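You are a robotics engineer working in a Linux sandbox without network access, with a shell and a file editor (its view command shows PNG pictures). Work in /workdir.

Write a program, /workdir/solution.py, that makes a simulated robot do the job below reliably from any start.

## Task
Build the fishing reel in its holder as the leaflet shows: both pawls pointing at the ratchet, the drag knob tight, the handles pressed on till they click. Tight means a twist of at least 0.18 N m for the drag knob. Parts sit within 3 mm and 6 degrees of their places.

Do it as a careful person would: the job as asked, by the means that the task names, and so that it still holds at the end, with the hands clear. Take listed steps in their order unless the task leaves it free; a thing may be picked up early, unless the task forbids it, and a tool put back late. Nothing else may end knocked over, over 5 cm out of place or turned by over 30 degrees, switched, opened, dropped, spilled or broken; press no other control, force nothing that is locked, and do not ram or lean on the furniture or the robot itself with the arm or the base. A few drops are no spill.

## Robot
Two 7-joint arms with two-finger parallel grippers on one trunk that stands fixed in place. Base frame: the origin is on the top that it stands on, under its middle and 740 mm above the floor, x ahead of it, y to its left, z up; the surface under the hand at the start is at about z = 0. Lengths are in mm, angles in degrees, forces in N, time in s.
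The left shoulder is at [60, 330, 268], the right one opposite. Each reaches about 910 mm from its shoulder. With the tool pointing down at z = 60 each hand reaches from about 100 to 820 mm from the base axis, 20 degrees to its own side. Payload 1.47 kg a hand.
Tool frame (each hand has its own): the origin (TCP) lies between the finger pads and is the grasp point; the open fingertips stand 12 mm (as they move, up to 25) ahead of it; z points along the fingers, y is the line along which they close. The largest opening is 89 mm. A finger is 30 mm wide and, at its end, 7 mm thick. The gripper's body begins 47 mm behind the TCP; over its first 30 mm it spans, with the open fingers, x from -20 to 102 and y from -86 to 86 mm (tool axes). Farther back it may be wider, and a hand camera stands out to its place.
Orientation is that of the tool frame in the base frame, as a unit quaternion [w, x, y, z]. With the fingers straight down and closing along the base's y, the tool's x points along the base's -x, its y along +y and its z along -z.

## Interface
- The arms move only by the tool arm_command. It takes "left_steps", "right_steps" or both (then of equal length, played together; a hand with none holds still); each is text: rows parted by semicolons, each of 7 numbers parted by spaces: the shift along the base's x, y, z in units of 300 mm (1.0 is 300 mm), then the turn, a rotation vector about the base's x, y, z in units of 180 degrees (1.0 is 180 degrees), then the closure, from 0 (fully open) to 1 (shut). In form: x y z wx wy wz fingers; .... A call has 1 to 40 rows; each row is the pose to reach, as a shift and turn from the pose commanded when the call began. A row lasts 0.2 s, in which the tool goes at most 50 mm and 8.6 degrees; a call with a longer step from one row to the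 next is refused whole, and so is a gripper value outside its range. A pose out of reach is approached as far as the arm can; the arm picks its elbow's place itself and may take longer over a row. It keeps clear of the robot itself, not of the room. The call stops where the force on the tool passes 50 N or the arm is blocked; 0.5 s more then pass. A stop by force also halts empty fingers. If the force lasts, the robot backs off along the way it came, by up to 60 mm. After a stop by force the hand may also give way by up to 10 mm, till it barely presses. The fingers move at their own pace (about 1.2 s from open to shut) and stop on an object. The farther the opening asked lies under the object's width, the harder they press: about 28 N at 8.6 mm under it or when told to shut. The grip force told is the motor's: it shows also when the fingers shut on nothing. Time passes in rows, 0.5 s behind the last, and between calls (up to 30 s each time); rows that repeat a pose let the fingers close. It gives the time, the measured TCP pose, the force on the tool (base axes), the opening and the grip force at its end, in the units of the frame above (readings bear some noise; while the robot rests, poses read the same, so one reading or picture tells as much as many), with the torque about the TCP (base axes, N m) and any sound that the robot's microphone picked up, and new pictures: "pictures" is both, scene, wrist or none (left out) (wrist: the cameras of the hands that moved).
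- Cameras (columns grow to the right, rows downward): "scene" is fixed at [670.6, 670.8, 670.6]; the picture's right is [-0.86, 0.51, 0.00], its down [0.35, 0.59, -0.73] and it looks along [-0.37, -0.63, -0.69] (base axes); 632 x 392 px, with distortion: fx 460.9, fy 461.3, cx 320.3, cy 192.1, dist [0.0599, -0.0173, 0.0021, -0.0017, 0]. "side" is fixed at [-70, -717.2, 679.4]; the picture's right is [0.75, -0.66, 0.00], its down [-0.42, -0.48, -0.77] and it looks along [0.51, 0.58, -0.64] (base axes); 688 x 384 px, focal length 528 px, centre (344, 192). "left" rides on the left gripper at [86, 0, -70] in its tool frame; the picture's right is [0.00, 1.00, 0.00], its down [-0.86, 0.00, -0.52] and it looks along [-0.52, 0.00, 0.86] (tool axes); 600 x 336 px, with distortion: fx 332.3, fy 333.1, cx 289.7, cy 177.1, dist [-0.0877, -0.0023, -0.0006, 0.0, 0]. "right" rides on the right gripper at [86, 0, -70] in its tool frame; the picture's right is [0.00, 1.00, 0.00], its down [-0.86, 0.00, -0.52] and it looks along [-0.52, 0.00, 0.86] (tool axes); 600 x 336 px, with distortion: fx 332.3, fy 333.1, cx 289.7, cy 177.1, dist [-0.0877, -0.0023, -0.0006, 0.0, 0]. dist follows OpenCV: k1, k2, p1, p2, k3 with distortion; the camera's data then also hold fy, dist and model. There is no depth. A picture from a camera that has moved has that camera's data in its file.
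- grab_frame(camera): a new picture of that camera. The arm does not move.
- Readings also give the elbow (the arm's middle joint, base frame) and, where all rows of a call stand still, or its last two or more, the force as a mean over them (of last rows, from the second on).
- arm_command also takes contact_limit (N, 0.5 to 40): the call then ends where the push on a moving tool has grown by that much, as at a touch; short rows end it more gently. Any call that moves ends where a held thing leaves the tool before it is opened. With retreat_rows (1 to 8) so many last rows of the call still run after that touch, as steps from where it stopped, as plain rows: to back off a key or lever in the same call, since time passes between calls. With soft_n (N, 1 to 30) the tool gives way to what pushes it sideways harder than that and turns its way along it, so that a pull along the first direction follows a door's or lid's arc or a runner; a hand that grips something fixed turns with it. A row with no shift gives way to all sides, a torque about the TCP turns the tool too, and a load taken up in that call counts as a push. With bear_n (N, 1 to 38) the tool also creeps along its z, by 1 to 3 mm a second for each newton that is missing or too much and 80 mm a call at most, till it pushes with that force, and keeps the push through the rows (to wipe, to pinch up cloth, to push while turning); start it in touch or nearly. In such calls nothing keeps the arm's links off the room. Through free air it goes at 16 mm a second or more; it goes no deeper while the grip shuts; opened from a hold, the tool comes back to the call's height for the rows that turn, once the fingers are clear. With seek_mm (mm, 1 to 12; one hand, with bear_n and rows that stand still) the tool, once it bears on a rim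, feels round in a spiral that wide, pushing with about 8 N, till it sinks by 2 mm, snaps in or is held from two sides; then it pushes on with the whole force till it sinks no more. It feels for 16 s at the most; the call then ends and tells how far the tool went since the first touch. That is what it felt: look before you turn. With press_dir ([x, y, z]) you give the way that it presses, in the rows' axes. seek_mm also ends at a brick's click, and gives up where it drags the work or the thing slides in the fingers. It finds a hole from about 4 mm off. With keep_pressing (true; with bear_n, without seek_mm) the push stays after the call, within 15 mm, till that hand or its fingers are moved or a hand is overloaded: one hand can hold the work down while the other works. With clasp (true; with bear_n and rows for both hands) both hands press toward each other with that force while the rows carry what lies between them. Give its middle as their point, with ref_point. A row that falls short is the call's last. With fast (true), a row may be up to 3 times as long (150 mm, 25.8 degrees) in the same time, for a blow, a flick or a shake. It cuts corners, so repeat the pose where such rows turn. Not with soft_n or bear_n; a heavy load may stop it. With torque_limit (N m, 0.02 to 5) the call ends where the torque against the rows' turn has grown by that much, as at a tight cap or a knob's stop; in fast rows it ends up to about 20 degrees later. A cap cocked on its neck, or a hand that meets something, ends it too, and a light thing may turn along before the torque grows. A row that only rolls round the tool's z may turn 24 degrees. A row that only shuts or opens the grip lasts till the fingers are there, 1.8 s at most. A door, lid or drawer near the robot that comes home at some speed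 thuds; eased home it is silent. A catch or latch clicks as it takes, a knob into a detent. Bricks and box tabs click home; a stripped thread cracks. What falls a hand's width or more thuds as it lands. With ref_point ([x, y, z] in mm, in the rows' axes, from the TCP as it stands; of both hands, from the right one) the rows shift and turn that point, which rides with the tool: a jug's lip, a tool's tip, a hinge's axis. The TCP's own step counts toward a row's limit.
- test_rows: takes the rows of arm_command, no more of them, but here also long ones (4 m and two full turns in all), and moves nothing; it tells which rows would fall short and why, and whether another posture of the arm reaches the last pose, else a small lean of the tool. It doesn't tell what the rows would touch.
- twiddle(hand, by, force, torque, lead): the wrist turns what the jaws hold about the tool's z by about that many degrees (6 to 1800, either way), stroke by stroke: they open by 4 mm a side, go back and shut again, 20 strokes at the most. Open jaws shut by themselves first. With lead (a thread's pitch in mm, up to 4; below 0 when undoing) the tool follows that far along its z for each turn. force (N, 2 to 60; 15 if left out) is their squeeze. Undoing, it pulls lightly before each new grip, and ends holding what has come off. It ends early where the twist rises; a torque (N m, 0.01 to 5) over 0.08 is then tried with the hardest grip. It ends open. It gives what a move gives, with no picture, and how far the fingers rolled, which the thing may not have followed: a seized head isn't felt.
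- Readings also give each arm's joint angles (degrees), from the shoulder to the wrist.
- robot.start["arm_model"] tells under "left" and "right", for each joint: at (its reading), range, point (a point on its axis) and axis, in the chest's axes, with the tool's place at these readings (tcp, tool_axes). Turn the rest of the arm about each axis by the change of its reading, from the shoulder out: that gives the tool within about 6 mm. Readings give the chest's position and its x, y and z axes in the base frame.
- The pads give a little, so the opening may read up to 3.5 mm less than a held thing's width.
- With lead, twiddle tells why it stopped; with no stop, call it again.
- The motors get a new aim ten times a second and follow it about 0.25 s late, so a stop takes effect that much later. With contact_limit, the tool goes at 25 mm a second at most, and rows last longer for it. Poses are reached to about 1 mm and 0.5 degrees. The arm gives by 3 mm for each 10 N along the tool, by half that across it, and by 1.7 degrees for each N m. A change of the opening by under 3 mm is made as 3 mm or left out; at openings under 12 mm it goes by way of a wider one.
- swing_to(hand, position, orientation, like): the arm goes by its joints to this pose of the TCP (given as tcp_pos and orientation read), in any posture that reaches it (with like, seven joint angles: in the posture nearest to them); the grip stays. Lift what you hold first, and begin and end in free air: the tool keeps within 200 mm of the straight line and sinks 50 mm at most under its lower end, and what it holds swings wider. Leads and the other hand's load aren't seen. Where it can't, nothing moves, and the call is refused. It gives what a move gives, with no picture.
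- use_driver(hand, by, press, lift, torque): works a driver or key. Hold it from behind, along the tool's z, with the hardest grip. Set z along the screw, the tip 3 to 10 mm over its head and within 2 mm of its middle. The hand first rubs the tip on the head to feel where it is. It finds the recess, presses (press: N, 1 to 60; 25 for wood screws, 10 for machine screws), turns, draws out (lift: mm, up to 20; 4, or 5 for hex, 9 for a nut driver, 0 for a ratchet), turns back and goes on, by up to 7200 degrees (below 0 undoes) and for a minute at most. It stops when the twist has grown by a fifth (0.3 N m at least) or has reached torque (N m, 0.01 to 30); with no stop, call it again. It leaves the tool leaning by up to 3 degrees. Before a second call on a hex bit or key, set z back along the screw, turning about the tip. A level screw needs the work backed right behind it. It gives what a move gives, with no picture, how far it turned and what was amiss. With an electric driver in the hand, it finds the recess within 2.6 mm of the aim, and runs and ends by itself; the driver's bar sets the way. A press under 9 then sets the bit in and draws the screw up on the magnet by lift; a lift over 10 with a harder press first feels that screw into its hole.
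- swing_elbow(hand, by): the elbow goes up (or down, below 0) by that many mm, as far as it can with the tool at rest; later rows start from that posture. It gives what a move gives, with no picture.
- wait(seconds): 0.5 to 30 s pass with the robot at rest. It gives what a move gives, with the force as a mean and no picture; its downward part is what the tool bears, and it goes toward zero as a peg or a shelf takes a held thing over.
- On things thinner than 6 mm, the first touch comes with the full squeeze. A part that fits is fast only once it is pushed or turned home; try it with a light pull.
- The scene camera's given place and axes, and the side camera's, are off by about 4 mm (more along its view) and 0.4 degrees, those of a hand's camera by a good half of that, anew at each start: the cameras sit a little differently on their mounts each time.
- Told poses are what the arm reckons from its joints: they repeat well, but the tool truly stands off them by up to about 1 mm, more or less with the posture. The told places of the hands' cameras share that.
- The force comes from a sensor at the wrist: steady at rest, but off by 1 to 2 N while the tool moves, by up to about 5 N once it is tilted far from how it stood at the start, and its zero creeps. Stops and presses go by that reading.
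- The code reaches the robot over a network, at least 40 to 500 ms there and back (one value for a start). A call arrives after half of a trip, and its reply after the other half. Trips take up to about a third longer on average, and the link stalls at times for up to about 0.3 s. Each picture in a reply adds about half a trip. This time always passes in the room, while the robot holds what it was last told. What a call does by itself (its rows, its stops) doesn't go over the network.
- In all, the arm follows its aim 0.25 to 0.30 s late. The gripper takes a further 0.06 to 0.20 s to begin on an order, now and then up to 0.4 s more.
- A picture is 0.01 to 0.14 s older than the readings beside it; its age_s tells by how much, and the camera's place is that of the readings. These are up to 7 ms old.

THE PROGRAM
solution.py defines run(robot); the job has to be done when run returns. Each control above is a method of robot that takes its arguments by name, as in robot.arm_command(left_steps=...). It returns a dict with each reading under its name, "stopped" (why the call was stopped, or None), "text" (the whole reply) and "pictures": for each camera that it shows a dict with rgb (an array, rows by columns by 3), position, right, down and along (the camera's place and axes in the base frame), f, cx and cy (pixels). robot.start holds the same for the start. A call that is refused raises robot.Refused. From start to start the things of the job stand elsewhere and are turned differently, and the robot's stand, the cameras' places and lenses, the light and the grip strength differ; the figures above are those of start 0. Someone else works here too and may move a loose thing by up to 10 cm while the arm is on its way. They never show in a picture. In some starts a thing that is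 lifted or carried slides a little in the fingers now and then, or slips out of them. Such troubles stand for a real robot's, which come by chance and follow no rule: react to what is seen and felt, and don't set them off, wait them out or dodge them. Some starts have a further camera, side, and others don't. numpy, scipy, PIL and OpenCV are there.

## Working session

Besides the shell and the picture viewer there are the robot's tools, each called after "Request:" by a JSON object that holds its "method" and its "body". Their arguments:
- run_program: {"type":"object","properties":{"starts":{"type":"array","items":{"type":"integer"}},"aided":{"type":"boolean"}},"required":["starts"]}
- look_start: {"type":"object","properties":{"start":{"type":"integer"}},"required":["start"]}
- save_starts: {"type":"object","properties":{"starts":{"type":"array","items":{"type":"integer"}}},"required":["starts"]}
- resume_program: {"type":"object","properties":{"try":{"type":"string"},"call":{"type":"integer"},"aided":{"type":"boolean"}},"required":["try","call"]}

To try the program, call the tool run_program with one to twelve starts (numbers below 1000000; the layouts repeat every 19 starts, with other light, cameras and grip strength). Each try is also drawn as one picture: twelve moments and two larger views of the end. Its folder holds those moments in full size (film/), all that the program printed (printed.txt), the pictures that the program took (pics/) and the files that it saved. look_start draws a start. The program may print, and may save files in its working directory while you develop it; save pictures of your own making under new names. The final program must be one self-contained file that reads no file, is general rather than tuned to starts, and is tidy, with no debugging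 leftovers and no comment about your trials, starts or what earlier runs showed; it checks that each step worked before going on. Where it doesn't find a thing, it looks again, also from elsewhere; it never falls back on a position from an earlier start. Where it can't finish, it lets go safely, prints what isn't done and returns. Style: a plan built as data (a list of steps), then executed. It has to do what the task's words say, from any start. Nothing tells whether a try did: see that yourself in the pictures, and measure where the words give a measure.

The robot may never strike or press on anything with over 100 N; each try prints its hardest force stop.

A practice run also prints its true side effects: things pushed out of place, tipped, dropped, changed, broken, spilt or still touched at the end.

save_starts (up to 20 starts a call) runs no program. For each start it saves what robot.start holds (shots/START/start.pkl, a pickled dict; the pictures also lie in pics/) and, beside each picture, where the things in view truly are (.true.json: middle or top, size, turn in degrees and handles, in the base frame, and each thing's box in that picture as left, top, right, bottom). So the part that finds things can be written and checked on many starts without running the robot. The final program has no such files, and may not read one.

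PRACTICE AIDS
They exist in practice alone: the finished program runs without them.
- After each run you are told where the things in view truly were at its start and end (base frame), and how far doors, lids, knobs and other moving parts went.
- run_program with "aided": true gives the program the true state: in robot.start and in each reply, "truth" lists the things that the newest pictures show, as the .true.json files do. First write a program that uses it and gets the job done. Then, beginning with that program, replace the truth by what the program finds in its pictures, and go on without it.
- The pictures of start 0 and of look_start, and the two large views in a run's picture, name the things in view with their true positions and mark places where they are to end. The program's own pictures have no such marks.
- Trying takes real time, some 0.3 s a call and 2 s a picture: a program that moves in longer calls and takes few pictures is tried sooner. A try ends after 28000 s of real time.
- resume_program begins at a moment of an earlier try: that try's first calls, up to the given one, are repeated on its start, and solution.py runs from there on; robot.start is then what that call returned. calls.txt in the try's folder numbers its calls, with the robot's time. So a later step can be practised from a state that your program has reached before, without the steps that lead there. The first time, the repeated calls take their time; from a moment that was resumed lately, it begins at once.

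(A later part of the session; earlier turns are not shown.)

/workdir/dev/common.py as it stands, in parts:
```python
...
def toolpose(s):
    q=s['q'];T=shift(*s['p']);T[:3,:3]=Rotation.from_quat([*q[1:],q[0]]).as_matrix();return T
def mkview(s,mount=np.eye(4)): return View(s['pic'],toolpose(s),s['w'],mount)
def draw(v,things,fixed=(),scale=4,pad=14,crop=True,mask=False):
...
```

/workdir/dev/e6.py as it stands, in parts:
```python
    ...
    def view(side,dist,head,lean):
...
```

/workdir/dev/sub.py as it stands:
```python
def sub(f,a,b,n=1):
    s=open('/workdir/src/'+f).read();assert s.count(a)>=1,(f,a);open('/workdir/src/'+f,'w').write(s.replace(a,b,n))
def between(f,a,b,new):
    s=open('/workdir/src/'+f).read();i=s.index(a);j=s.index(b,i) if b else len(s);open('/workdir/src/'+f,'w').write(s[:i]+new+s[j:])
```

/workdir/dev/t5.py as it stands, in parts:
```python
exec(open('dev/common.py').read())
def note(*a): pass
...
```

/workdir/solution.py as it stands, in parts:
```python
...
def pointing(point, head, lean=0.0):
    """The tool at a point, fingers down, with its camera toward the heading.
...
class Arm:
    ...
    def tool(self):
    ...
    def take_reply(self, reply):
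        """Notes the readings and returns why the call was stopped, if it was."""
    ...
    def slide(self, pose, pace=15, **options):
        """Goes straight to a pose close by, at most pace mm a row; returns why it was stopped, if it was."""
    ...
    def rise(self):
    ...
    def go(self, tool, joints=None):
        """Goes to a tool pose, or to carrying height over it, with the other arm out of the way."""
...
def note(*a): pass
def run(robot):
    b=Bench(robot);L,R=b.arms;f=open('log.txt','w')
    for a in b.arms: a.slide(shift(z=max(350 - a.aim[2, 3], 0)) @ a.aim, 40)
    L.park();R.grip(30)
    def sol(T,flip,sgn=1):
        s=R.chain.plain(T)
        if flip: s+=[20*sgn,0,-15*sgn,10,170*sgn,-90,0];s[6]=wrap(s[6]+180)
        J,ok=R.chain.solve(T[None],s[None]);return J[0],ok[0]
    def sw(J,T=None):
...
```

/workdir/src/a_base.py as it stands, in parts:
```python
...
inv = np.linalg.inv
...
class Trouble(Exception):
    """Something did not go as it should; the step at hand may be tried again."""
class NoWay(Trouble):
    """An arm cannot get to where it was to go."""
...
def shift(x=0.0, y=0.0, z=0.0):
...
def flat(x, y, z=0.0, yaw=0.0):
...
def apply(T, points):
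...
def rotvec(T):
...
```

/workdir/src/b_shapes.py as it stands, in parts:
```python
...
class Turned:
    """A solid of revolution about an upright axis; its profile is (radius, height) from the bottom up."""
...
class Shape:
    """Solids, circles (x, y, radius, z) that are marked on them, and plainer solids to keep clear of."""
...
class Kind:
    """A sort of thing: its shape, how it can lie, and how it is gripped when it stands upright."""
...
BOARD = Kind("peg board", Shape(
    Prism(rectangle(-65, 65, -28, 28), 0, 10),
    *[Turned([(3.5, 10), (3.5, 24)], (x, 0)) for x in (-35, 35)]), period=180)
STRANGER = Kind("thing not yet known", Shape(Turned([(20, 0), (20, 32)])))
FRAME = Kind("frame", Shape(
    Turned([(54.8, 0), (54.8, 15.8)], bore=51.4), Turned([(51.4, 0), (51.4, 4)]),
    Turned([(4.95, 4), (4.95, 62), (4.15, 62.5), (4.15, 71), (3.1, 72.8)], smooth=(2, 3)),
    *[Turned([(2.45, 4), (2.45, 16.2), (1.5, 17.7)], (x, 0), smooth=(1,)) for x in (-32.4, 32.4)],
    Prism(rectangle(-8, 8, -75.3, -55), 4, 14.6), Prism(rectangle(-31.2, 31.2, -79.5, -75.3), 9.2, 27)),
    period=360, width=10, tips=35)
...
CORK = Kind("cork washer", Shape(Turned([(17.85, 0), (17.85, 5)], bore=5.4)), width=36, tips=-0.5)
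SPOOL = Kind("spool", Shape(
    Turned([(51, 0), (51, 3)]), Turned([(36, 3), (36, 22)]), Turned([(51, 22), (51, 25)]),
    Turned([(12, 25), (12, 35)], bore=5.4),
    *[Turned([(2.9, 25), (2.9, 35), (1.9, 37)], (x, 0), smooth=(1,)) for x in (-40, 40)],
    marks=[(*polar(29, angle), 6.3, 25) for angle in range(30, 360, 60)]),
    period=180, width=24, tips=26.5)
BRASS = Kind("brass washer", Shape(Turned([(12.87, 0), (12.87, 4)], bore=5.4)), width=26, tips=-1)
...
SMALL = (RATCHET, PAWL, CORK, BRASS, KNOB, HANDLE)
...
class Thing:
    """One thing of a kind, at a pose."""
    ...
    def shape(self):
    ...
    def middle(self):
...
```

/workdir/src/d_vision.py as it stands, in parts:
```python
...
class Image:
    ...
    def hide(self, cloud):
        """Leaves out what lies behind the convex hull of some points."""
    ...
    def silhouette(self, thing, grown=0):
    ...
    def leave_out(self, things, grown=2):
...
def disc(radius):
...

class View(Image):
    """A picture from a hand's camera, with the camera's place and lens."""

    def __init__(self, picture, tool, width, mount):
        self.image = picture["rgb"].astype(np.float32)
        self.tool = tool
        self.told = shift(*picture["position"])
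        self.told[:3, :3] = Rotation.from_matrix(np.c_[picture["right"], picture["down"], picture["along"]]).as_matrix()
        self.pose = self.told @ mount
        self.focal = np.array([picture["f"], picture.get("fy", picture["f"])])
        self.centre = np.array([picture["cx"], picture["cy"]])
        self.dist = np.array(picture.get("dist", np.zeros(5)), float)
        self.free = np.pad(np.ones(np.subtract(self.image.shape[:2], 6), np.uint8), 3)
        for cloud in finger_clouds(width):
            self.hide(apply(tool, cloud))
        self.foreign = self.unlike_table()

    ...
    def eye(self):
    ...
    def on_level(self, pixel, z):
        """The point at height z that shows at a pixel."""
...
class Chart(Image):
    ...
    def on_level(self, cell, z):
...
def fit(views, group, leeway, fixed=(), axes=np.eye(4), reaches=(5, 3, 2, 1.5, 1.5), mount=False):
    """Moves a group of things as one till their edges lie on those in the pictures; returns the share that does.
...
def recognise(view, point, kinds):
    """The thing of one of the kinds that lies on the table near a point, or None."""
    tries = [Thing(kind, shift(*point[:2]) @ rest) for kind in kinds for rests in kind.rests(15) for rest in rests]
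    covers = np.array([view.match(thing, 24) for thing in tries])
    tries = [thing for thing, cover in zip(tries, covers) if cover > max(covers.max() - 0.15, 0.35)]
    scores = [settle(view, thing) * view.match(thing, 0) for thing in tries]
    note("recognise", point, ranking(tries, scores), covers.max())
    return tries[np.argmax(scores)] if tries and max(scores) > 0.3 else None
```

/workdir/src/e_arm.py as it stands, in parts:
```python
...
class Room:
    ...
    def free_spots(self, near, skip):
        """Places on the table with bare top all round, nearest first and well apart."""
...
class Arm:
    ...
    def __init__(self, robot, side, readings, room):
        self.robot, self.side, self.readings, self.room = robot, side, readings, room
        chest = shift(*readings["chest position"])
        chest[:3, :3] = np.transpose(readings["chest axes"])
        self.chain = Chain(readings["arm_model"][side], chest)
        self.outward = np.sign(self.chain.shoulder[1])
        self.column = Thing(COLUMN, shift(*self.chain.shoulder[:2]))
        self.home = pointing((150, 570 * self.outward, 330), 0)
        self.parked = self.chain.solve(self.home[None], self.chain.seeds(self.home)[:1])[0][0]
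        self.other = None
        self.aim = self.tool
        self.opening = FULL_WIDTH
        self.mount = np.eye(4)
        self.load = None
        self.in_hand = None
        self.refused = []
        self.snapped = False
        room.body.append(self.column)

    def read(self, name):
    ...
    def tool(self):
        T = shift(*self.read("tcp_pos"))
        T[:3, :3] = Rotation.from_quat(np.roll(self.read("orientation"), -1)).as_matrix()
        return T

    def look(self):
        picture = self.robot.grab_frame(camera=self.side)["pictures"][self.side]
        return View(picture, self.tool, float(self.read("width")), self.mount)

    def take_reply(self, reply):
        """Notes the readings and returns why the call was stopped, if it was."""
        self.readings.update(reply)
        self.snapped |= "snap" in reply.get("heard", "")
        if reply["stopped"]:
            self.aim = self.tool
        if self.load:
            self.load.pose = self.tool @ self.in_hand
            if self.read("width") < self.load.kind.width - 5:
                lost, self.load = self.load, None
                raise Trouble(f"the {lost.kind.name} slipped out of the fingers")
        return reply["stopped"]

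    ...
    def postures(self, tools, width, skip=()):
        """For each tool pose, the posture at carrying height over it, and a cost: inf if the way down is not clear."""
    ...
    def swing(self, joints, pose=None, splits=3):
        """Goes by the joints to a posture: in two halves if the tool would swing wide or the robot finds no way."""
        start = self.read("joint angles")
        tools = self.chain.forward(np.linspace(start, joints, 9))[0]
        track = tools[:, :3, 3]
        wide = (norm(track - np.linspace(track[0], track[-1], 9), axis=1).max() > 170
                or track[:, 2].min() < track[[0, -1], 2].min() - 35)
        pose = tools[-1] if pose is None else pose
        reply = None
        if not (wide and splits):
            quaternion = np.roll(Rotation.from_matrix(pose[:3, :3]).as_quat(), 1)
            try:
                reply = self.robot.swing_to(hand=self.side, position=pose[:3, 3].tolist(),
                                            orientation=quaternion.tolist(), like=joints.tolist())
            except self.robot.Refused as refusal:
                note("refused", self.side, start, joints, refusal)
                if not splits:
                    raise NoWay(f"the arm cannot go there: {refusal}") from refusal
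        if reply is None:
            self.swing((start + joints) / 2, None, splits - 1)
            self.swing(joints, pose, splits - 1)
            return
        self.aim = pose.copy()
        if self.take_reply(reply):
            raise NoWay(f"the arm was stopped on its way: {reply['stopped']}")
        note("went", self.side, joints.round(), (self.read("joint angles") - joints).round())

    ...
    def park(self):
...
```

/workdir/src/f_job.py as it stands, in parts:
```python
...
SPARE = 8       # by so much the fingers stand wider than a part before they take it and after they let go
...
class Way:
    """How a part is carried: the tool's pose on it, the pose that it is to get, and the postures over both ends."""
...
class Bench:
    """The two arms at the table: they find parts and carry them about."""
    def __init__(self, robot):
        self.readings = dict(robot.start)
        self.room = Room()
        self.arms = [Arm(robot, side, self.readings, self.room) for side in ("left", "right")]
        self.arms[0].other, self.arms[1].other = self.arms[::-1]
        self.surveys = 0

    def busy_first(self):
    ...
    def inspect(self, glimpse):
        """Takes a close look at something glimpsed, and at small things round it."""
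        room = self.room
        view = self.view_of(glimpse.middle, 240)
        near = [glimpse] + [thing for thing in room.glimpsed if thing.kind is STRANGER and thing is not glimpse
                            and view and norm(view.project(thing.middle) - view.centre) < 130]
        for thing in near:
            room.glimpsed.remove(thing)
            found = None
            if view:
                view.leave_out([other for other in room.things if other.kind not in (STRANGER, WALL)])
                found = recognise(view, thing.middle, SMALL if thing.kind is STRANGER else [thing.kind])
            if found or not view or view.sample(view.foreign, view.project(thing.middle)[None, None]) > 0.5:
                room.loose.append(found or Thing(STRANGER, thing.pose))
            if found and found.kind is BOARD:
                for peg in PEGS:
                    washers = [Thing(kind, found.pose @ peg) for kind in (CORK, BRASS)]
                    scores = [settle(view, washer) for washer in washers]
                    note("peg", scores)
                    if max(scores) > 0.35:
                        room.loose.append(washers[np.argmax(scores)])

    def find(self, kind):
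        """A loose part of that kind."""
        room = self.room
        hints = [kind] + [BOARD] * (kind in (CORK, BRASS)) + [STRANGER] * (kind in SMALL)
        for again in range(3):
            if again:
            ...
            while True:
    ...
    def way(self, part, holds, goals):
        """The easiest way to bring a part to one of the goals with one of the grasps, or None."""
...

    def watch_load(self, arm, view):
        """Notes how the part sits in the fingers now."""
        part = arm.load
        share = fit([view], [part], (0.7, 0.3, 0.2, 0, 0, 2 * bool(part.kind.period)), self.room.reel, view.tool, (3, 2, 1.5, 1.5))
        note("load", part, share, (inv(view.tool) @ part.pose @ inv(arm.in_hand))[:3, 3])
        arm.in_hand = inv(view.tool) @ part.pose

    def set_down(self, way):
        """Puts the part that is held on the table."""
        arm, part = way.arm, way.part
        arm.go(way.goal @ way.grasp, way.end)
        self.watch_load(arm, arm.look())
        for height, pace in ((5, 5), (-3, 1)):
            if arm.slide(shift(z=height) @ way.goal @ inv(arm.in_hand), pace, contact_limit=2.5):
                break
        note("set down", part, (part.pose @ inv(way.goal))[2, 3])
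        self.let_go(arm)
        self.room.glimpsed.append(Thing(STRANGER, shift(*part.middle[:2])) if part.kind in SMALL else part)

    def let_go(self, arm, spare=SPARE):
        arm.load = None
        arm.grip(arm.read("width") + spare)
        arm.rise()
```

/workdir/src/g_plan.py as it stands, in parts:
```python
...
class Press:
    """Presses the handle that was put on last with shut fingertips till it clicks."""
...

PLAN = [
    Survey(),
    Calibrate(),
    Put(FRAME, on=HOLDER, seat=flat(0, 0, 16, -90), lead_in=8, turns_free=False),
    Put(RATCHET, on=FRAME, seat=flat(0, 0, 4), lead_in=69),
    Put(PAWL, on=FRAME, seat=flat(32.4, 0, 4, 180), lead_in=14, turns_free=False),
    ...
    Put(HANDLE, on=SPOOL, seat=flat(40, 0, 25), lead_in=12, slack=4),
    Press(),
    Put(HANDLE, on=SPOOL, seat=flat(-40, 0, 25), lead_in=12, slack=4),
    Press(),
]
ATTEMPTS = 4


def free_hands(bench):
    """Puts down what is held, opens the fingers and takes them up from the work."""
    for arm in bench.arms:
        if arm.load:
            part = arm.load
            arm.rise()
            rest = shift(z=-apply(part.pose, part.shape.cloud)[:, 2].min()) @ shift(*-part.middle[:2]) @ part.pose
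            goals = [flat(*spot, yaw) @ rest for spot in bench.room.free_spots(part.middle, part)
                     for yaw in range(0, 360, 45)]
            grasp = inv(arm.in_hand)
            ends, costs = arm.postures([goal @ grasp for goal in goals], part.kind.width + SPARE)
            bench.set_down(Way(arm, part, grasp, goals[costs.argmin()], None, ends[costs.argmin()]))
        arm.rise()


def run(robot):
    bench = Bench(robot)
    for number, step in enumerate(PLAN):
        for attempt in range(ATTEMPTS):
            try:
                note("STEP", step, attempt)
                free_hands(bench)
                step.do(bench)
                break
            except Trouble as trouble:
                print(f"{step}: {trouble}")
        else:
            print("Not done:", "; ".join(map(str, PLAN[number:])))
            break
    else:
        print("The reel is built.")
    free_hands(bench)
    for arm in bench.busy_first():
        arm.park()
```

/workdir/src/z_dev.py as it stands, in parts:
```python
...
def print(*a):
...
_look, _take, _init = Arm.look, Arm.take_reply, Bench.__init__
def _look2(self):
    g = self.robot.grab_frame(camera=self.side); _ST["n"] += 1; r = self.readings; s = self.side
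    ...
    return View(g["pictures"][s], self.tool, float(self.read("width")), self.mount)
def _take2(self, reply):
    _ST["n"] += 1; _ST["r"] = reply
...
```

```bash
cd /workdir && cat > /tmp/p5.py <<'E'
exec(open('dev/sub.py').read())
sub('d_vision.py','''class View(Image):
    """A picture from a hand's camera, with the camera's place and lens."""

    def __init__(self, picture, tool, width, mount):
        self.image = picture["rgb"].astype(np.float32)
        self.tool = tool
        self.told = shift(*picture["position"])
        self.told[:3, :3] = Rotation.from_matrix(np.c_[picture["right"], picture["down"], picture["along"]]).as_matrix()
''','''def camera_pose(picture):
    pose = shift(*picture["position"])
    pose[:3, :3] = Rotation.from_matrix(np.c_[picture["right"], picture["down"], picture["along"]]).as_matrix()
    return pose


class View(Image):
    """A picture from a hand's camera. camera is its told pose on the tool, mount its true pose from the told one."""

    def __init__(self, picture, camera, mount, width):
        self.image = picture["rgb"].astype(np.float32)
        self.told = camera_pose(picture)
        self.tool = self.told @ inv(camera)
''')
sub('d_vision.py','self.hide(apply(tool, cloud))','self.hide(apply(self.tool, cloud))')
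sub('e_arm.py','''        self.mount = np.eye(4)
''','''        self.camera = inv(self.tool) @ camera_pose(readings["pictures"][side])
        self.mount = np.eye(4)
''')
sub('e_arm.py','''        return View(picture, self.tool, float(self.read("width")), self.mount)
''','''        view = View(picture, self.camera, self.mount, float(self.read("width")))
        if self.load:
            self.load.pose = view.tool @ self.in_hand
        return view
''')
s=open('src/z_dev.py').read()
a=s.index('def _look2');b=s.index('def _take2')
s=s[:a]+'''_View = View.__init__
def _view2(self, picture, *a):
    _ST["pic"] = picture; _View(self, picture, *a)
View.__init__ = _view2
def _look2(self):
    v = _look(self); _ST["n"] += 1; r = self.readings; s = self.side
    _SH.append(dict(side=s, pic=_ST["pic"], camera=self.camera, p=r[s + "_tcp_pos"], q=r[s + "_orientation"], w=r[s + "_width"], J=r[s + "_joint angles"], mount=self.mount, clock=r["clock"],
                    load=self.load and (self.load.kind.name, self.load.pose), things=[(t.kind.name, t.pose) for t in self.room.things], reel=[(t.kind.name, t.pose) for t in self.room.reel]))
    return v
'''+s[b:]
open('src/z_dev.py','w').write(s)
s=open('dev/common.py').read()
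s=s.replace("def mkview(s,mount=np.eye(4)): return View(s['pic'],toolpose(s),s['w'],mount)","def mkview(s,mount=np.eye(4)): return View(s['pic'],s['camera'] if 'camera' in s else inv(toolpose(s))@camera_pose(s['pic']),mount,s['w'])")
open('dev/common.py','w').write(s)
E
python3 /tmp/p5.py; cat > /tmp/t.py <<'E'
exec(open('dev/common.py').read())
for k in (0,3,9,13):
    class R: start=pickle.load(open(f'shots/{k}/start.pkl','rb'))
    b=Bench(R)
    for a in b.arms: print(a.camera[:3,3],rotvec(a.camera),R.start['pictures'][a.side]['along'],R.start[a.side+'_orientation'])
E
python3 /tmp/t.py; grep -A12 "STEP tighten" runs/016_start13/log.txt | cut -c1-150 | head -20; grep -B12 -A3 " knob 0" runs/016_start13/log.txt | cut -c1-150
```

```text
[ 86.4    0.47 -70.2 ] [-24.47 -24.43  87.59] [ 0.52  0.   -0.86] [0.0, 0.001, 1.0, 0.001]
[ 86.3   -0.27 -69.7 ] [-24.45 -24.35  87.57] [ 0.52  0.   -0.86] [0.0, 0.001, 1.0, 0.0]
[ 85.2    0.33 -70.  ] [-24.45 -24.36  87.58] [ 0.52 -0.   -0.86] [0.0, 0.001, 1.0, 0.0]
[ 85.7    0.23 -70.  ] [-24.47 -24.38  87.57] [ 0.52  0.   -0.86] [0.0, 0.001, 1.0, 0.0]
[ 86.3  -0.3 -70.1] [-24.49 -24.43  87.57] [ 0.52  0.   -0.86] [0.0, 0.0, 1.0, 0.0]
[ 85.9   -0.57 -69.8 ] [-24.49 -24.42  87.53] [ 0.52 -0.   -0.86] [0.0, 0.001, 1.0, 0.0]
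[ 86.1   -0.17 -70.2 ] [-24.3  -24.36  87.58] [ 0.52 -0.   -0.86] [0.0, 0.001, 1.0, 0.0]
[ 86.   -0.2 -69.9] [-24.29 -24.46  87.62] [ 0.52 -0.   -0.86] [0.0, 0.0, 1.0, 0.0]
 528.0 #85 c350 STEP tighten the drag knob 0
 544.2 #85 c355 turn 0 225.00 0.03 False 0.03 [-0.1  3.1  0.2]
 555.1 #85 c359 turn 1 225.00 0.04 False 0.03 [-0.5  4.   0. ]
 564.3 #85 c363 turn 2 225.00 0.02 False 0.02 [-0.1  3.1 -0.2]
 575.7 #85 c367 turn 3 225.00 0.03 False 0.03 [-1.7  2.6  0.1]
 586.2 #85 c371 turn 4 225.00 0.03 False 0.02 [-1.9  3.4  0. ]
 597.2 #85 c375 turn 5 225.00 0.03 False 0.03 [-1.9  2.4  0.1]
 606.4 #85 c379 turn 6 225.00 0.03 False 0.02 [-2.1  2.5  0. ]
 616.3 #85 c383 turn 7 225.00 0.02 False -0.03 [-2.9  2.8  2.8]
 625.7 #85 c387 turn 8 225.00 0.03 False 0.03 [-1.7  2.2 -0.1]
 633.4 #85 c391 turn 9 130.20 0.13 True -0.14 [-1.2  0.7  0.2]
 634.4 #85 c392 turn 9 133.20 0.05 False 0.04 [-0.1  0.5 -0.1]
 635.4 #85 c393 turn 9 136.20 0.15 False 0.14 [-0.6 -0.3  0.3]
 491.4 #79 c328 reel holder[324.24 -101.00 -0.72 y0.0 t0.0] 0.69
 491.4 #79 c328 frame [0.79 -0.39 16.00 y-89.8 t0.0] 0.79
 491.4 #79 c328 check brass washer[325.15 -101.40 71.44 y75.5 t0.0] 0.85 [ 0.02 -0.13 -0.84] 0.24
 491.4 #79 c328 STEP put the drag knob on the frame 0
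 501.3 #80 c332 pick look drag knob[462.25 -148.36 0.00 y8.6 t0.0] 0.92
 504.9 #81 c334 pick look drag knob[462.11 -148.15 -0.00 y8.6 t0.0] 0.90
 509.7 #81 c337 gripped 32.0 0.61 [-0.1 -0.1  2. ]
 511.9 #82 c339 load drag knob[461.56 -148.08 110.00 y8.6 t0.1] 0.76 [-0.34 -0.2   0.  ]
 513.3 #83 c341 load drag knob[324.42 -101.56 109.51 y15.4 t0.0] 0.74 [-0.06 -0.46  0.09]
 514.8 #84 c343 reel holder[324.72 -100.91 0.18 y-0.3 t0.0] 0.61
 514.8 #84 c343 frame [0.83 -0.43 16.00 y-89.8 t0.0] 0.60
 514.8 #84 c343 load drag knob[325.02 -101.48 94.28 y15.0 t0.1] 0.74 [0.03 0.17 0.02]
 519.8 #84 c345 lowered drag knob 0 [0 0] -1.20 4 [0.1 0.6 0.1] [0.02 0.16]
 528.0 #85 c350 reel holder[324.24 -101.44 -0.23 y-0.2 t0.0] 0.71
 528.0 #85 c350 frame [0.84 -0.57 16.00 y-89.7 t0.0] 0.76
 528.0 #85 c350 check drag knob[325.10 -101.64 84.23 y15.4 t0.0] 0.82 [ 0.11  0.36 -0.55] 0.30
 528.0 #85 c350 STEP tighten the drag knob 0
 544.2 #85 c355 turn 0 225.00 0.03 False 0.03 [-0.1  3.1  0.2]
 555.1 #85 c359 turn 1 225.00 0.04 False 0.03 [-0.5  4.   0. ]
 564.3 #85 c363 turn 2 225.00 0.02 False 0.02 [-0.1  3.1 -0.2]
--
 606.4 #85 c379 turn 6 225.00 0.03 False 0.02 [-2.1  2.5  0. ]
 616.3 #85 c383 turn 7 225.00 0.02 False -0.03 [-2.9  2.8  2.8]
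 625.7 #85 c387 turn 8 225.00 0.03 False 0.03 [-1.7  2.2 -0.1]
 633.4 #85 c391 turn 9 130.20 0.13 True -0.14 [-1.2  0.7  0.2]
 634.4 #85 c392 turn 9 133.20 0.05 False 0.04 [-0.1  0.5 -0.1]
 635.4 #85 c393 turn 9 136.20 0.15 False 0.14 [-0.6 -0.3  0.3]
 636.4 #85 c394 turn 9 139.20 0.20 False 0.19 [ 0.  -0.5  0.1]
 637.4 #85 c395 turn 9 142.20 0.20 False 0.19 [-0.1  0.   0. ]
 638.4 #85 c396 turn 9 145.20 0.25 False 0.24 [-0.2  0.   0. ]
 639.4 #85 c397 back [ 0.    0.   -0.06]
 644.6 #86 c402 reel holder[324.42 -101.29 0.45 y-0.3 t0.0] 0.65
 644.6 #86 c402 frame [0.55 -0.94 16.00 y-89.7 t0.0] 0.71
 644.6 #86 c402 knob 0.81 [-0.33 -0.1  60.12]
 644.6 #86 c402 STEP put the handle on the spool 0
 649.4 #87 c405 recognise [ 463.02 -285.56   16.  ] [[handle[451.20 -291.21 7.73 y22.2 t88.0] 0.69] [handle[475.03 -282.69 7.73 y-162.5 t88.0] 0.40]] 
 657.5 #88 c408 pick look handle[451.35 -290.64 7.73 y22.1 t88.0] 0.84
```

```bash
cd /workdir && cat > /tmp/t.py <<'E'
exec(open('dev/common.py').read())
A=[]
for k in range(19):
    class R: start=pickle.load(open(f'shots/{k}/start.pkl','rb'))
    b=Bench(R)
    A+=[np.r_[a.camera[:3,3],rotvec(a.camera)] for a in b.arms]
print('start',np.mean(A,0),np.std(A,0))
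for run in sorted(glob.glob('runs/016_start*')):
    S=pickle.load(open(run+'/shots.pkl','rb'))
    for side in('left','right'):
        A=[inv(toolpose(s))@camera_pose(s['pic']) for s in S if s['side']==side];A=np.array([np.r_[a[:3,3],rotvec(a)] for a in A])
        print(run[-7:],side,len(A),np.median(A,0),A.std(0))
print(R.start['pictures']['left']['position'],S[5]['pic']['position'],S[5]['pic']['right'])
E
python3 /tmp/t.py
```

```text
start [ 85.7    0.08 -70.02 -24.42 -24.41  87.58] [0.44 0.36 0.19 0.06 0.07 0.05]
_start0 left 48 [ 85.21  -0.2  -70.1  -24.37 -24.44  87.6 ] [0.31 0.46 0.24 0.06 0.07 0.05]
_start0 right 11 [ 85.22   0.02 -70.2  -24.35 -24.41  87.63] [0.24 0.52 0.26 0.08 0.09 0.07]
start10 left 53 [ 85.3   -0.47 -70.2  -24.42 -24.36  87.63] [0.44 0.54 0.36 0.1  0.09 0.07]
start10 right 42 [ 85.14  -0.08 -70.02 -24.41 -24.36  87.62] [0.43 0.46 0.37 0.1  0.09 0.09]
start13 left 121 [ 85.24   0.25 -70.2  -24.47 -24.34  87.61] [0.34 0.37 0.26 0.08 0.08 0.06]
start13 right 84 [ 85.27   0.2  -69.98 -24.44 -24.4   87.59] [0.33 0.38 0.25 0.08 0.08 0.05]
start14 left 67 [ 85.28  -0.21 -70.23 -24.42 -24.37  87.52] [0.29 0.51 0.33 0.11 0.1  0.08]
start14 right 72 [ 85.26   0.1  -70.05 -24.44 -24.35  87.53] [0.35 0.44 0.29 0.09 0.09 0.08]
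start15 left 32 [ 85.42  -0.05 -70.16 -24.38 -24.39  87.64] [0.39 0.43 0.22 0.08 0.07 0.07]
start15 right 50 [ 85.36  -0.14 -69.97 -24.37 -24.36  87.66] [0.29 0.36 0.23 0.07 0.06 0.05]
_start4 left 31 [ 85.35   0.27 -70.24 -24.39 -24.39  87.51] [0.42 0.4  0.22 0.07 0.05 0.05]
_start4 right 22 [ 85.34   0.21 -70.03 -24.39 -24.38  87.5 ] [0.3  0.36 0.34 0.09 0.05 0.07]
_start8 left 27 [ 85.77  -0.43 -70.14 -24.3  -24.41  87.55] [0.5  0.62 0.43 0.08 0.09 0.07]
_start8 right 28 [ 85.85  -0.23 -70.   -24.38 -24.35  87.62] [0.4  0.45 0.33 0.09 0.1  0.08]
_start9 left 47 [ 85.19   0.24 -70.24 -24.36 -24.4   87.56] [0.33 0.46 0.24 0.06 0.08 0.06]
_start9 right 41 [ 85.25   0.28 -70.   -24.33 -24.39  87.57] [0.37 0.42 0.25 0.07 0.07 0.06]
[305.9 508.  422.1] [ 487.1 -300.6  433.6] [ 0. -1. -0.]
```

```bash
cd /workdir && cat > dev/e7.py <<'E'
def run(robot):
    b=Bench(robot);a=b.arms[0]
    for arm in b.arms: arm.slide(shift(z=max(350 - arm.aim[2, 3], 0)) @ arm.aim, 40)
    def show(tag):
        o=[]
        for i in range(3):
            if i: a.take_reply(robot.wait(seconds=0.5))
            g=robot.grab_frame(camera='left');c=apply(camera_pose(g['pictures']['left']),(0,0,0))
            o.append('r%s c%s'%((a.tool[:3,3]-a.aim[:3,3]).round(1),(c-apply(a.aim,(85.5,0,-70))).round(1)))
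        note(tag,' | '.join(o))
        return g
    for p,h in(((400,100,140),0),((330,-100,140),-60),((420,250,140),90)):
        a.go(pointing(p,h));g=show('swing')
        a.slide(shift(z=-40)@a.aim,5,contact_limit=4);show('down ')
        a.slide(shift(.7,0,-2)@a.aim,2,contact_limit=4);show('x+.7 ')
        a.slide(shift(0,-.7,-20)@a.aim,2,contact_limit=4);show('y-.7 ')
        a.rise();show('rise ')
    note(list(g))
E
cat src/[a-z]_*.py dev/e7.py > solution.py && sed -i 's/^def run(robot):\n    b=Bench//' solution.py && python3 - <<'E'
s=open('/workdir/solution.py').read()
i=s.rindex('def run(robot):')
open('/workdir/solution.py','w').write(s[:i]+s[i:].replace('def run(robot):','def _run(robot):'))
E
```

```text
(no output)
```

Request:
{"method": "run_program", "body": {"starts": [8], "aided": true}}

```text
start 8: the program ran to its end; ended at 115 s after 93 calls; force stops 0; side effects: none; picture: runs/019_start8/film.png
truly, at the start (base frame, mm): reel frame middle [223.0, 82.0, 37.0], turned -157.0 degrees; brass ratchet middle [284.0, 317.0, 7.0], turned 57.0 degrees; steel pawl middle [211.0, 264.0, 6.0], turned 163.0 degrees; steel pawl middle [480.0, 118.0, 6.0], turned 107.0 degrees; cork washer middle [363.0, 112.0, 23.0], turned -70.0 degrees; reel spool middle [207.0, -401.0, 19.0], turned 33.0 degrees; brass washer middle [387.0, 46.0, 22.0], turned -70.0 degrees; drag knob middle [450.0, -259.0, 8.0], turned -18.0 degrees; reel handle middle [354.0, -271.0, 13.0], turned -80.0 degrees; reel handle middle [374.0, -435.0, 8.0], turned -2.0 degrees; fishing reel leaflet middle [600.0, -166.0, 133.0], turned -87.0 degrees; peg board middle [375.0, 79.0, 12.0], turned -70.0 degrees; fishing bobber middle [665.0, 400.0, 15.0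], turned -90.0 degrees; fishing bobber middle [615.0, 460.0, 15.0], turned -90.0 degrees
truly, at the end (base frame, mm): reel frame middle [223.0, 82.0, 37.0], turned -157.0 degrees; brass ratchet middle [284.0, 317.0, 7.0], turned 57.0 degrees; steel pawl middle [211.0, 264.0, 6.0], turned 163.0 degrees; steel pawl middle [480.0, 118.0, 6.0], turned 107.0 degrees; cork washer middle [363.0, 112.0, 23.0], turned -70.0 degrees; reel spool middle [207.0, -401.0, 19.0], turned 33.0 degrees; brass washer middle [387.0, 46.0, 22.0], turned -70.0 degrees; drag knob middle [450.0, -259.0, 8.0], turned -18.0 degrees; reel handle middle [354.0, -271.0, 13.0], turned -80.0 degrees; reel handle middle [374.0, -435.0, 8.0], turned -2.0 degrees; peg board middle [375.0, 79.0, 12.0], turned -70.0 degrees; fishing bobber middle [615.0, 460.0, 15.0], turned -90.0 degrees; fishing bobber middle [665.0, 400.0, 15.0], turned -90.0 degrees
```

```bash
cd /workdir && grep -v went runs/019_start8/log.txt | cut -c14- | sed 's/  */ /g' | cut -c1-200
```

```text
 swing r[-0.4 -0.2 0.4] c[ 0.7 -0. 0.2] | r[-0.3 -0.2 0.5] c[ 0.7 -0. 0.3] | r[-0.3 -0.2 0.5] c[ 0.7 -0. 0.3]
 down r[0. 0. 0.2] c[0.6 0.2 0. ] | r[-0.1 0.1 0.1] c[0.7 0.1 0.1] | r[-0.1 0.1 0.1] c[0.7 0.1 0.1]
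2 x+.7 r[ 0.5 0.3 -0.3] c[ 1.1 0.5 -0.4] | r[ 0.4 0.3 -0.2] c[ 1.1 0.6 -0.4] | r[ 0.4 0.3 -0.2] c[ 1.1 0.5 -0.4]
5 y-.7 r[-0.5 0.1 0.3] c[0.5 0.6 0.5] | r[-0.4 0.1 0.5] c[0.5 0.6 0.5] | r[-0.4 0.1 0.5] c[0.5 0.6 0.5]
8 rise r[-0.5 0.3 0.5] c[0.2 0.8 0.2] | r[-0.5 0.3 0.1] c[0.2 0.8 0.1] | r[-0.5 0.3 0.1] c[0.2 0.8 0.1]
1 swing r[-1. -0.4 -0.1] c[0.6 0.2 0.6] | r[ 0.1 -0.1 0. ] c[0.6 0.5 0.6] | r[ 0.1 -0.1 0. ] c[0.6 0.5 0.6]
4 down r[ 0.2 0.4 -0.7] c[0.8 0.9 0.1] | r[ 0.2 0.3 -0.3] c[0.8 0.9 0.1] | r[ 0.2 0.3 -0.3] c[0.8 0.9 0.1]
7 x+.7 r[-0.5 0. -0.5] c[0. 0.7 0. ] | r[-0.5 0. -0.3] c[0. 0.8 0. ] | r[-0.5 0. -0.3] c[0. 0.8 0. ]
0 y-.7 r[0. 0.2 0. ] c[0.5 0.8 0.2] | r[0. 0.2 0.1] c[0.4 0.7 0.3] | r[0. 0.2 0.1] c[0.5 0.7 0.3]
3 rise r[0.3 0.5 0.3] c[0.8 0.5 0.5] | r[0.4 0.4 0. ] c[0.7 0.5 0.3] | r[0.4 0.4 0. ] c[0.7 0.5 0.3]
6 swing r[0.1 0.6 0.2] c[0.4 0.7 0.5] | r[0.2 0.3 0.1] c[0.4 0.7 0.4] | r[0.2 0.3 0.1] c[0.4 0.7 0.4]
9 down r[0. 0.2 0.1] c[-0.4 0.3 0.2] | r[-0.3 0.1 -0.2] c[-0.4 0.4 0.3] | r[-0.3 0.1 -0.2] c[-0.4 0.4 0.3]
2 x+.7 r[0.3 0.4 0.5] c[0.5 0.8 1. ] | r[0.2 0.3 0.5] c[0.5 0.8 1. ] | r[0.3 0.3 0.5] c[0.5 0.8 1. ]
5 y-.7 r[ 0.2 -0.6 0. ] c[0.5 0. 0.6] | r[ 0.3 -0.5 0.2] c[0.5 0. 0.6] | r[ 0.4 -0.5 0.2] c[0.5 0. 0.6]
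8 rise r[-0.3 0.2 0.1] c[0.1 0.6 0.3] | r[ 0. 0.1 -0.1] c[0.1 0.6 0.2] | r[ 0. 0.1 -0.1] c[0.1 0.6 0.2]
8 [stopped text taken truth pictures]
```

```bash
cd /workdir && cat > /tmp/p6.py <<'E'
exec(open('dev/sub.py').read())
sub('e_arm.py','''        self.aim = self.tool
        self.opening''','''        self.offset = np.zeros(3)       # from the TCP as it reads to where the camera's told place puts it
        self.aim = self.tool
        self.opening''')
sub('e_arm.py','T = shift(*self.read("tcp_pos"))','T = shift(*self.read("tcp_pos") + self.offset)')
between('e_arm.py','    def look(self):','    def take_reply','''    def look(self):
        """A picture, taken once the arm has come to rest."""
        self.take_reply(self.robot.wait(seconds=0.5))
        picture = self.robot.grab_frame(camera=self.side)["pictures"][self.side]
        view = View(picture, self.camera, self.mount, float(self.read("width")))
        change = 0.7 * (view.tool - self.tool)[:3, 3]
        self.offset += change
        self.aim = shift(*change) @ self.aim
        if self.load:
            self.load.pose = view.tool @ self.in_hand
        return view

''')
sub('e_arm.py','position=pose[:3, 3].tolist()','position=(pose[:3, 3] - self.offset).tolist()')

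between('f_job.py','    def watch_load(','    def let_go(','''    def watch_load(self, arm, view):
        """Notes how the part sits in the fingers now: nearly as before, unless it has clearly slid or turned."""
        part, turns = arm.load, bool(arm.load.kind.period)
        slid = Thing(part.kind, part.pose)
        share = fit([view], [part], (0.7, 0.5, 0.2, 0, 0, 2 * turns), self.room.reel, view.tool, (3, 2, 1.5, 1.5))
        better = fit([view], [slid], (1, 0.5, 2, 0.3, 3, 5 * turns), self.room.reel, view.tool, (9, 7, 5, 3, 2, 1.5, 1.5))
        note("load", part, share, better, *[np.r_[(inv(view.tool) @ p.pose - arm.in_hand)[:3, 3], rotvec(inv(view.tool) @ p.pose @ inv(arm.in_hand))[1:]].round(1) for p in (part, slid)])
        if better > share + 0.08:
            part.pose = slid.pose
        arm.in_hand = inv(view.tool) @ part.pose

    def set_down(self, way):
        """Puts the part that is held on the table, if the spot is still bare."""
        arm, part, room = way.arm, way.part, self.room
        arm.go(way.goal @ way.grasp, way.end)
        view = arm.look()
        self.watch_load(arm, view)
        view.leave_out([part], 5)
        spot = shift(*apply(way.goal, part.shape.middle)[:2])
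        patch = Thing(Kind("patch", Shape(Turned([(part.shape.radius + 18, 0), (part.shape.radius + 18, 1)]))), spot)
        cover = cv2.morphologyEx(view.silhouette(patch) * view.free * (view.foreign > 0.7), cv2.MORPH_OPEN, disc(4))
        if cover.any():
            room.glimpsed.append(Thing(STRANGER, shift(*view.on_level(np.argwhere(cover).mean(0)[::-1], 0))))
            raise Trouble(f"something lies where the {part.kind.name} was to be put down")
        for height, pace in ((5, 5), (-3, 1)):
            if arm.slide(shift(z=height) @ way.goal @ inv(arm.in_hand), pace, contact_limit=2.5):
                break
        note("set down", part, (part.pose @ inv(way.goal))[2, 3])
        room.glimpsed.append(Thing(STRANGER, spot) if part.kind in SMALL else part)
        self.let_go(arm)

''')
sub('f_job.py','SMALL if thing.kind is STRANGER else [thing.kind])','ALIKE[thing.kind])')
sub('f_job.py','''        hints = [kind] + [BOARD] * (kind in (CORK, BRASS)) + [STRANGER] * (kind in SMALL)
''','''        hints = [kind] + [BOARD] * (kind in (CORK, BRASS)) + [hint for hint in ALIKE if kind in ALIKE[hint]]
''')
sub('b_shapes.py','PEGS = ','ALIKE = {STRANGER: SMALL, FRAME: (FRAME, SPOOL), SPOOL: (FRAME, SPOOL), BOARD: (BOARD,)}     # what a glimpse may be\nPEGS = ')
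sub('d_vision.py','max(scores) > 0.3 else','max(scores) > 0.36 else')
between('g_plan.py','def free_hands(',None,'''def free_hands(bench):
    """Puts down what is held and takes the hands up from the work."""
    for arm in bench.arms:
        arm.rise()
        if arm.load:
            part = arm.load
            rest = shift(z=-apply(part.pose, part.shape.cloud)[:, 2].min()) @ shift(*-part.middle[:2]) @ part.pose
            goals = [flat(*spot, yaw) @ rest for spot in bench.room.free_spots(part.middle, part)
                     for yaw in range(0, 360, 45)]
            grasp = inv(arm.in_hand)
            ends, costs = arm.postures([goal @ grasp for goal in goals], part.kind.width + SPARE)
            if costs.min() == np.inf:
                raise NoWay(f"there is no place to put the {part.kind.name} down")
            bench.set_down(Way(arm, part, grasp, goals[costs.argmin()], None, ends[costs.argmin()]))


class Clear:
    """Takes the empty hands well away from the reel."""

    def __str__(self):
        return "take the hands clear"

    def do(self, bench):
        for arm in bench.busy_first():
            arm.park()


def carry_out(step, bench):
    """Tries a step till it works, each time with empty hands; returns whether it did."""
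    for attempt in range(ATTEMPTS):
        try:
            note("STEP", step, attempt)
            free_hands(bench)
            step.do(bench)
            return True
        except (Trouble, bench.robot.Refused) as trouble:
            print(f"{step}: {trouble}")
    return False


def run(robot):
    bench = Bench(robot)
    for number, step in enumerate(PLAN):
        if not carry_out(step, bench):
            carry_out(Clear(), bench)
            print("Not done:", "; ".join(map(str, PLAN[number:])))
            return
    print("The reel is built.")


''')
sub('g_plan.py','''    Press(),
]
ATTEMPTS = 4
''','''    Press(),
    Clear(),
]
ATTEMPTS = 6
''')
s=open('src/g_plan.py').read()
a=s.index('class Clear:');b=s.index('def carry_out');c=s[a:b];s=s[:a]+s[b:];s=s.replace('PLAN = [',c+'PLAN = [');open('src/g_plan.py','w').write(s)
sub('f_job.py','        self.readings = dict(robot.start)','        self.robot = robot\n        self.readings = dict(robot.start)')
E
python3 /tmp/p6.py && dev/build.sh
```

```text
1528 solution.py
```

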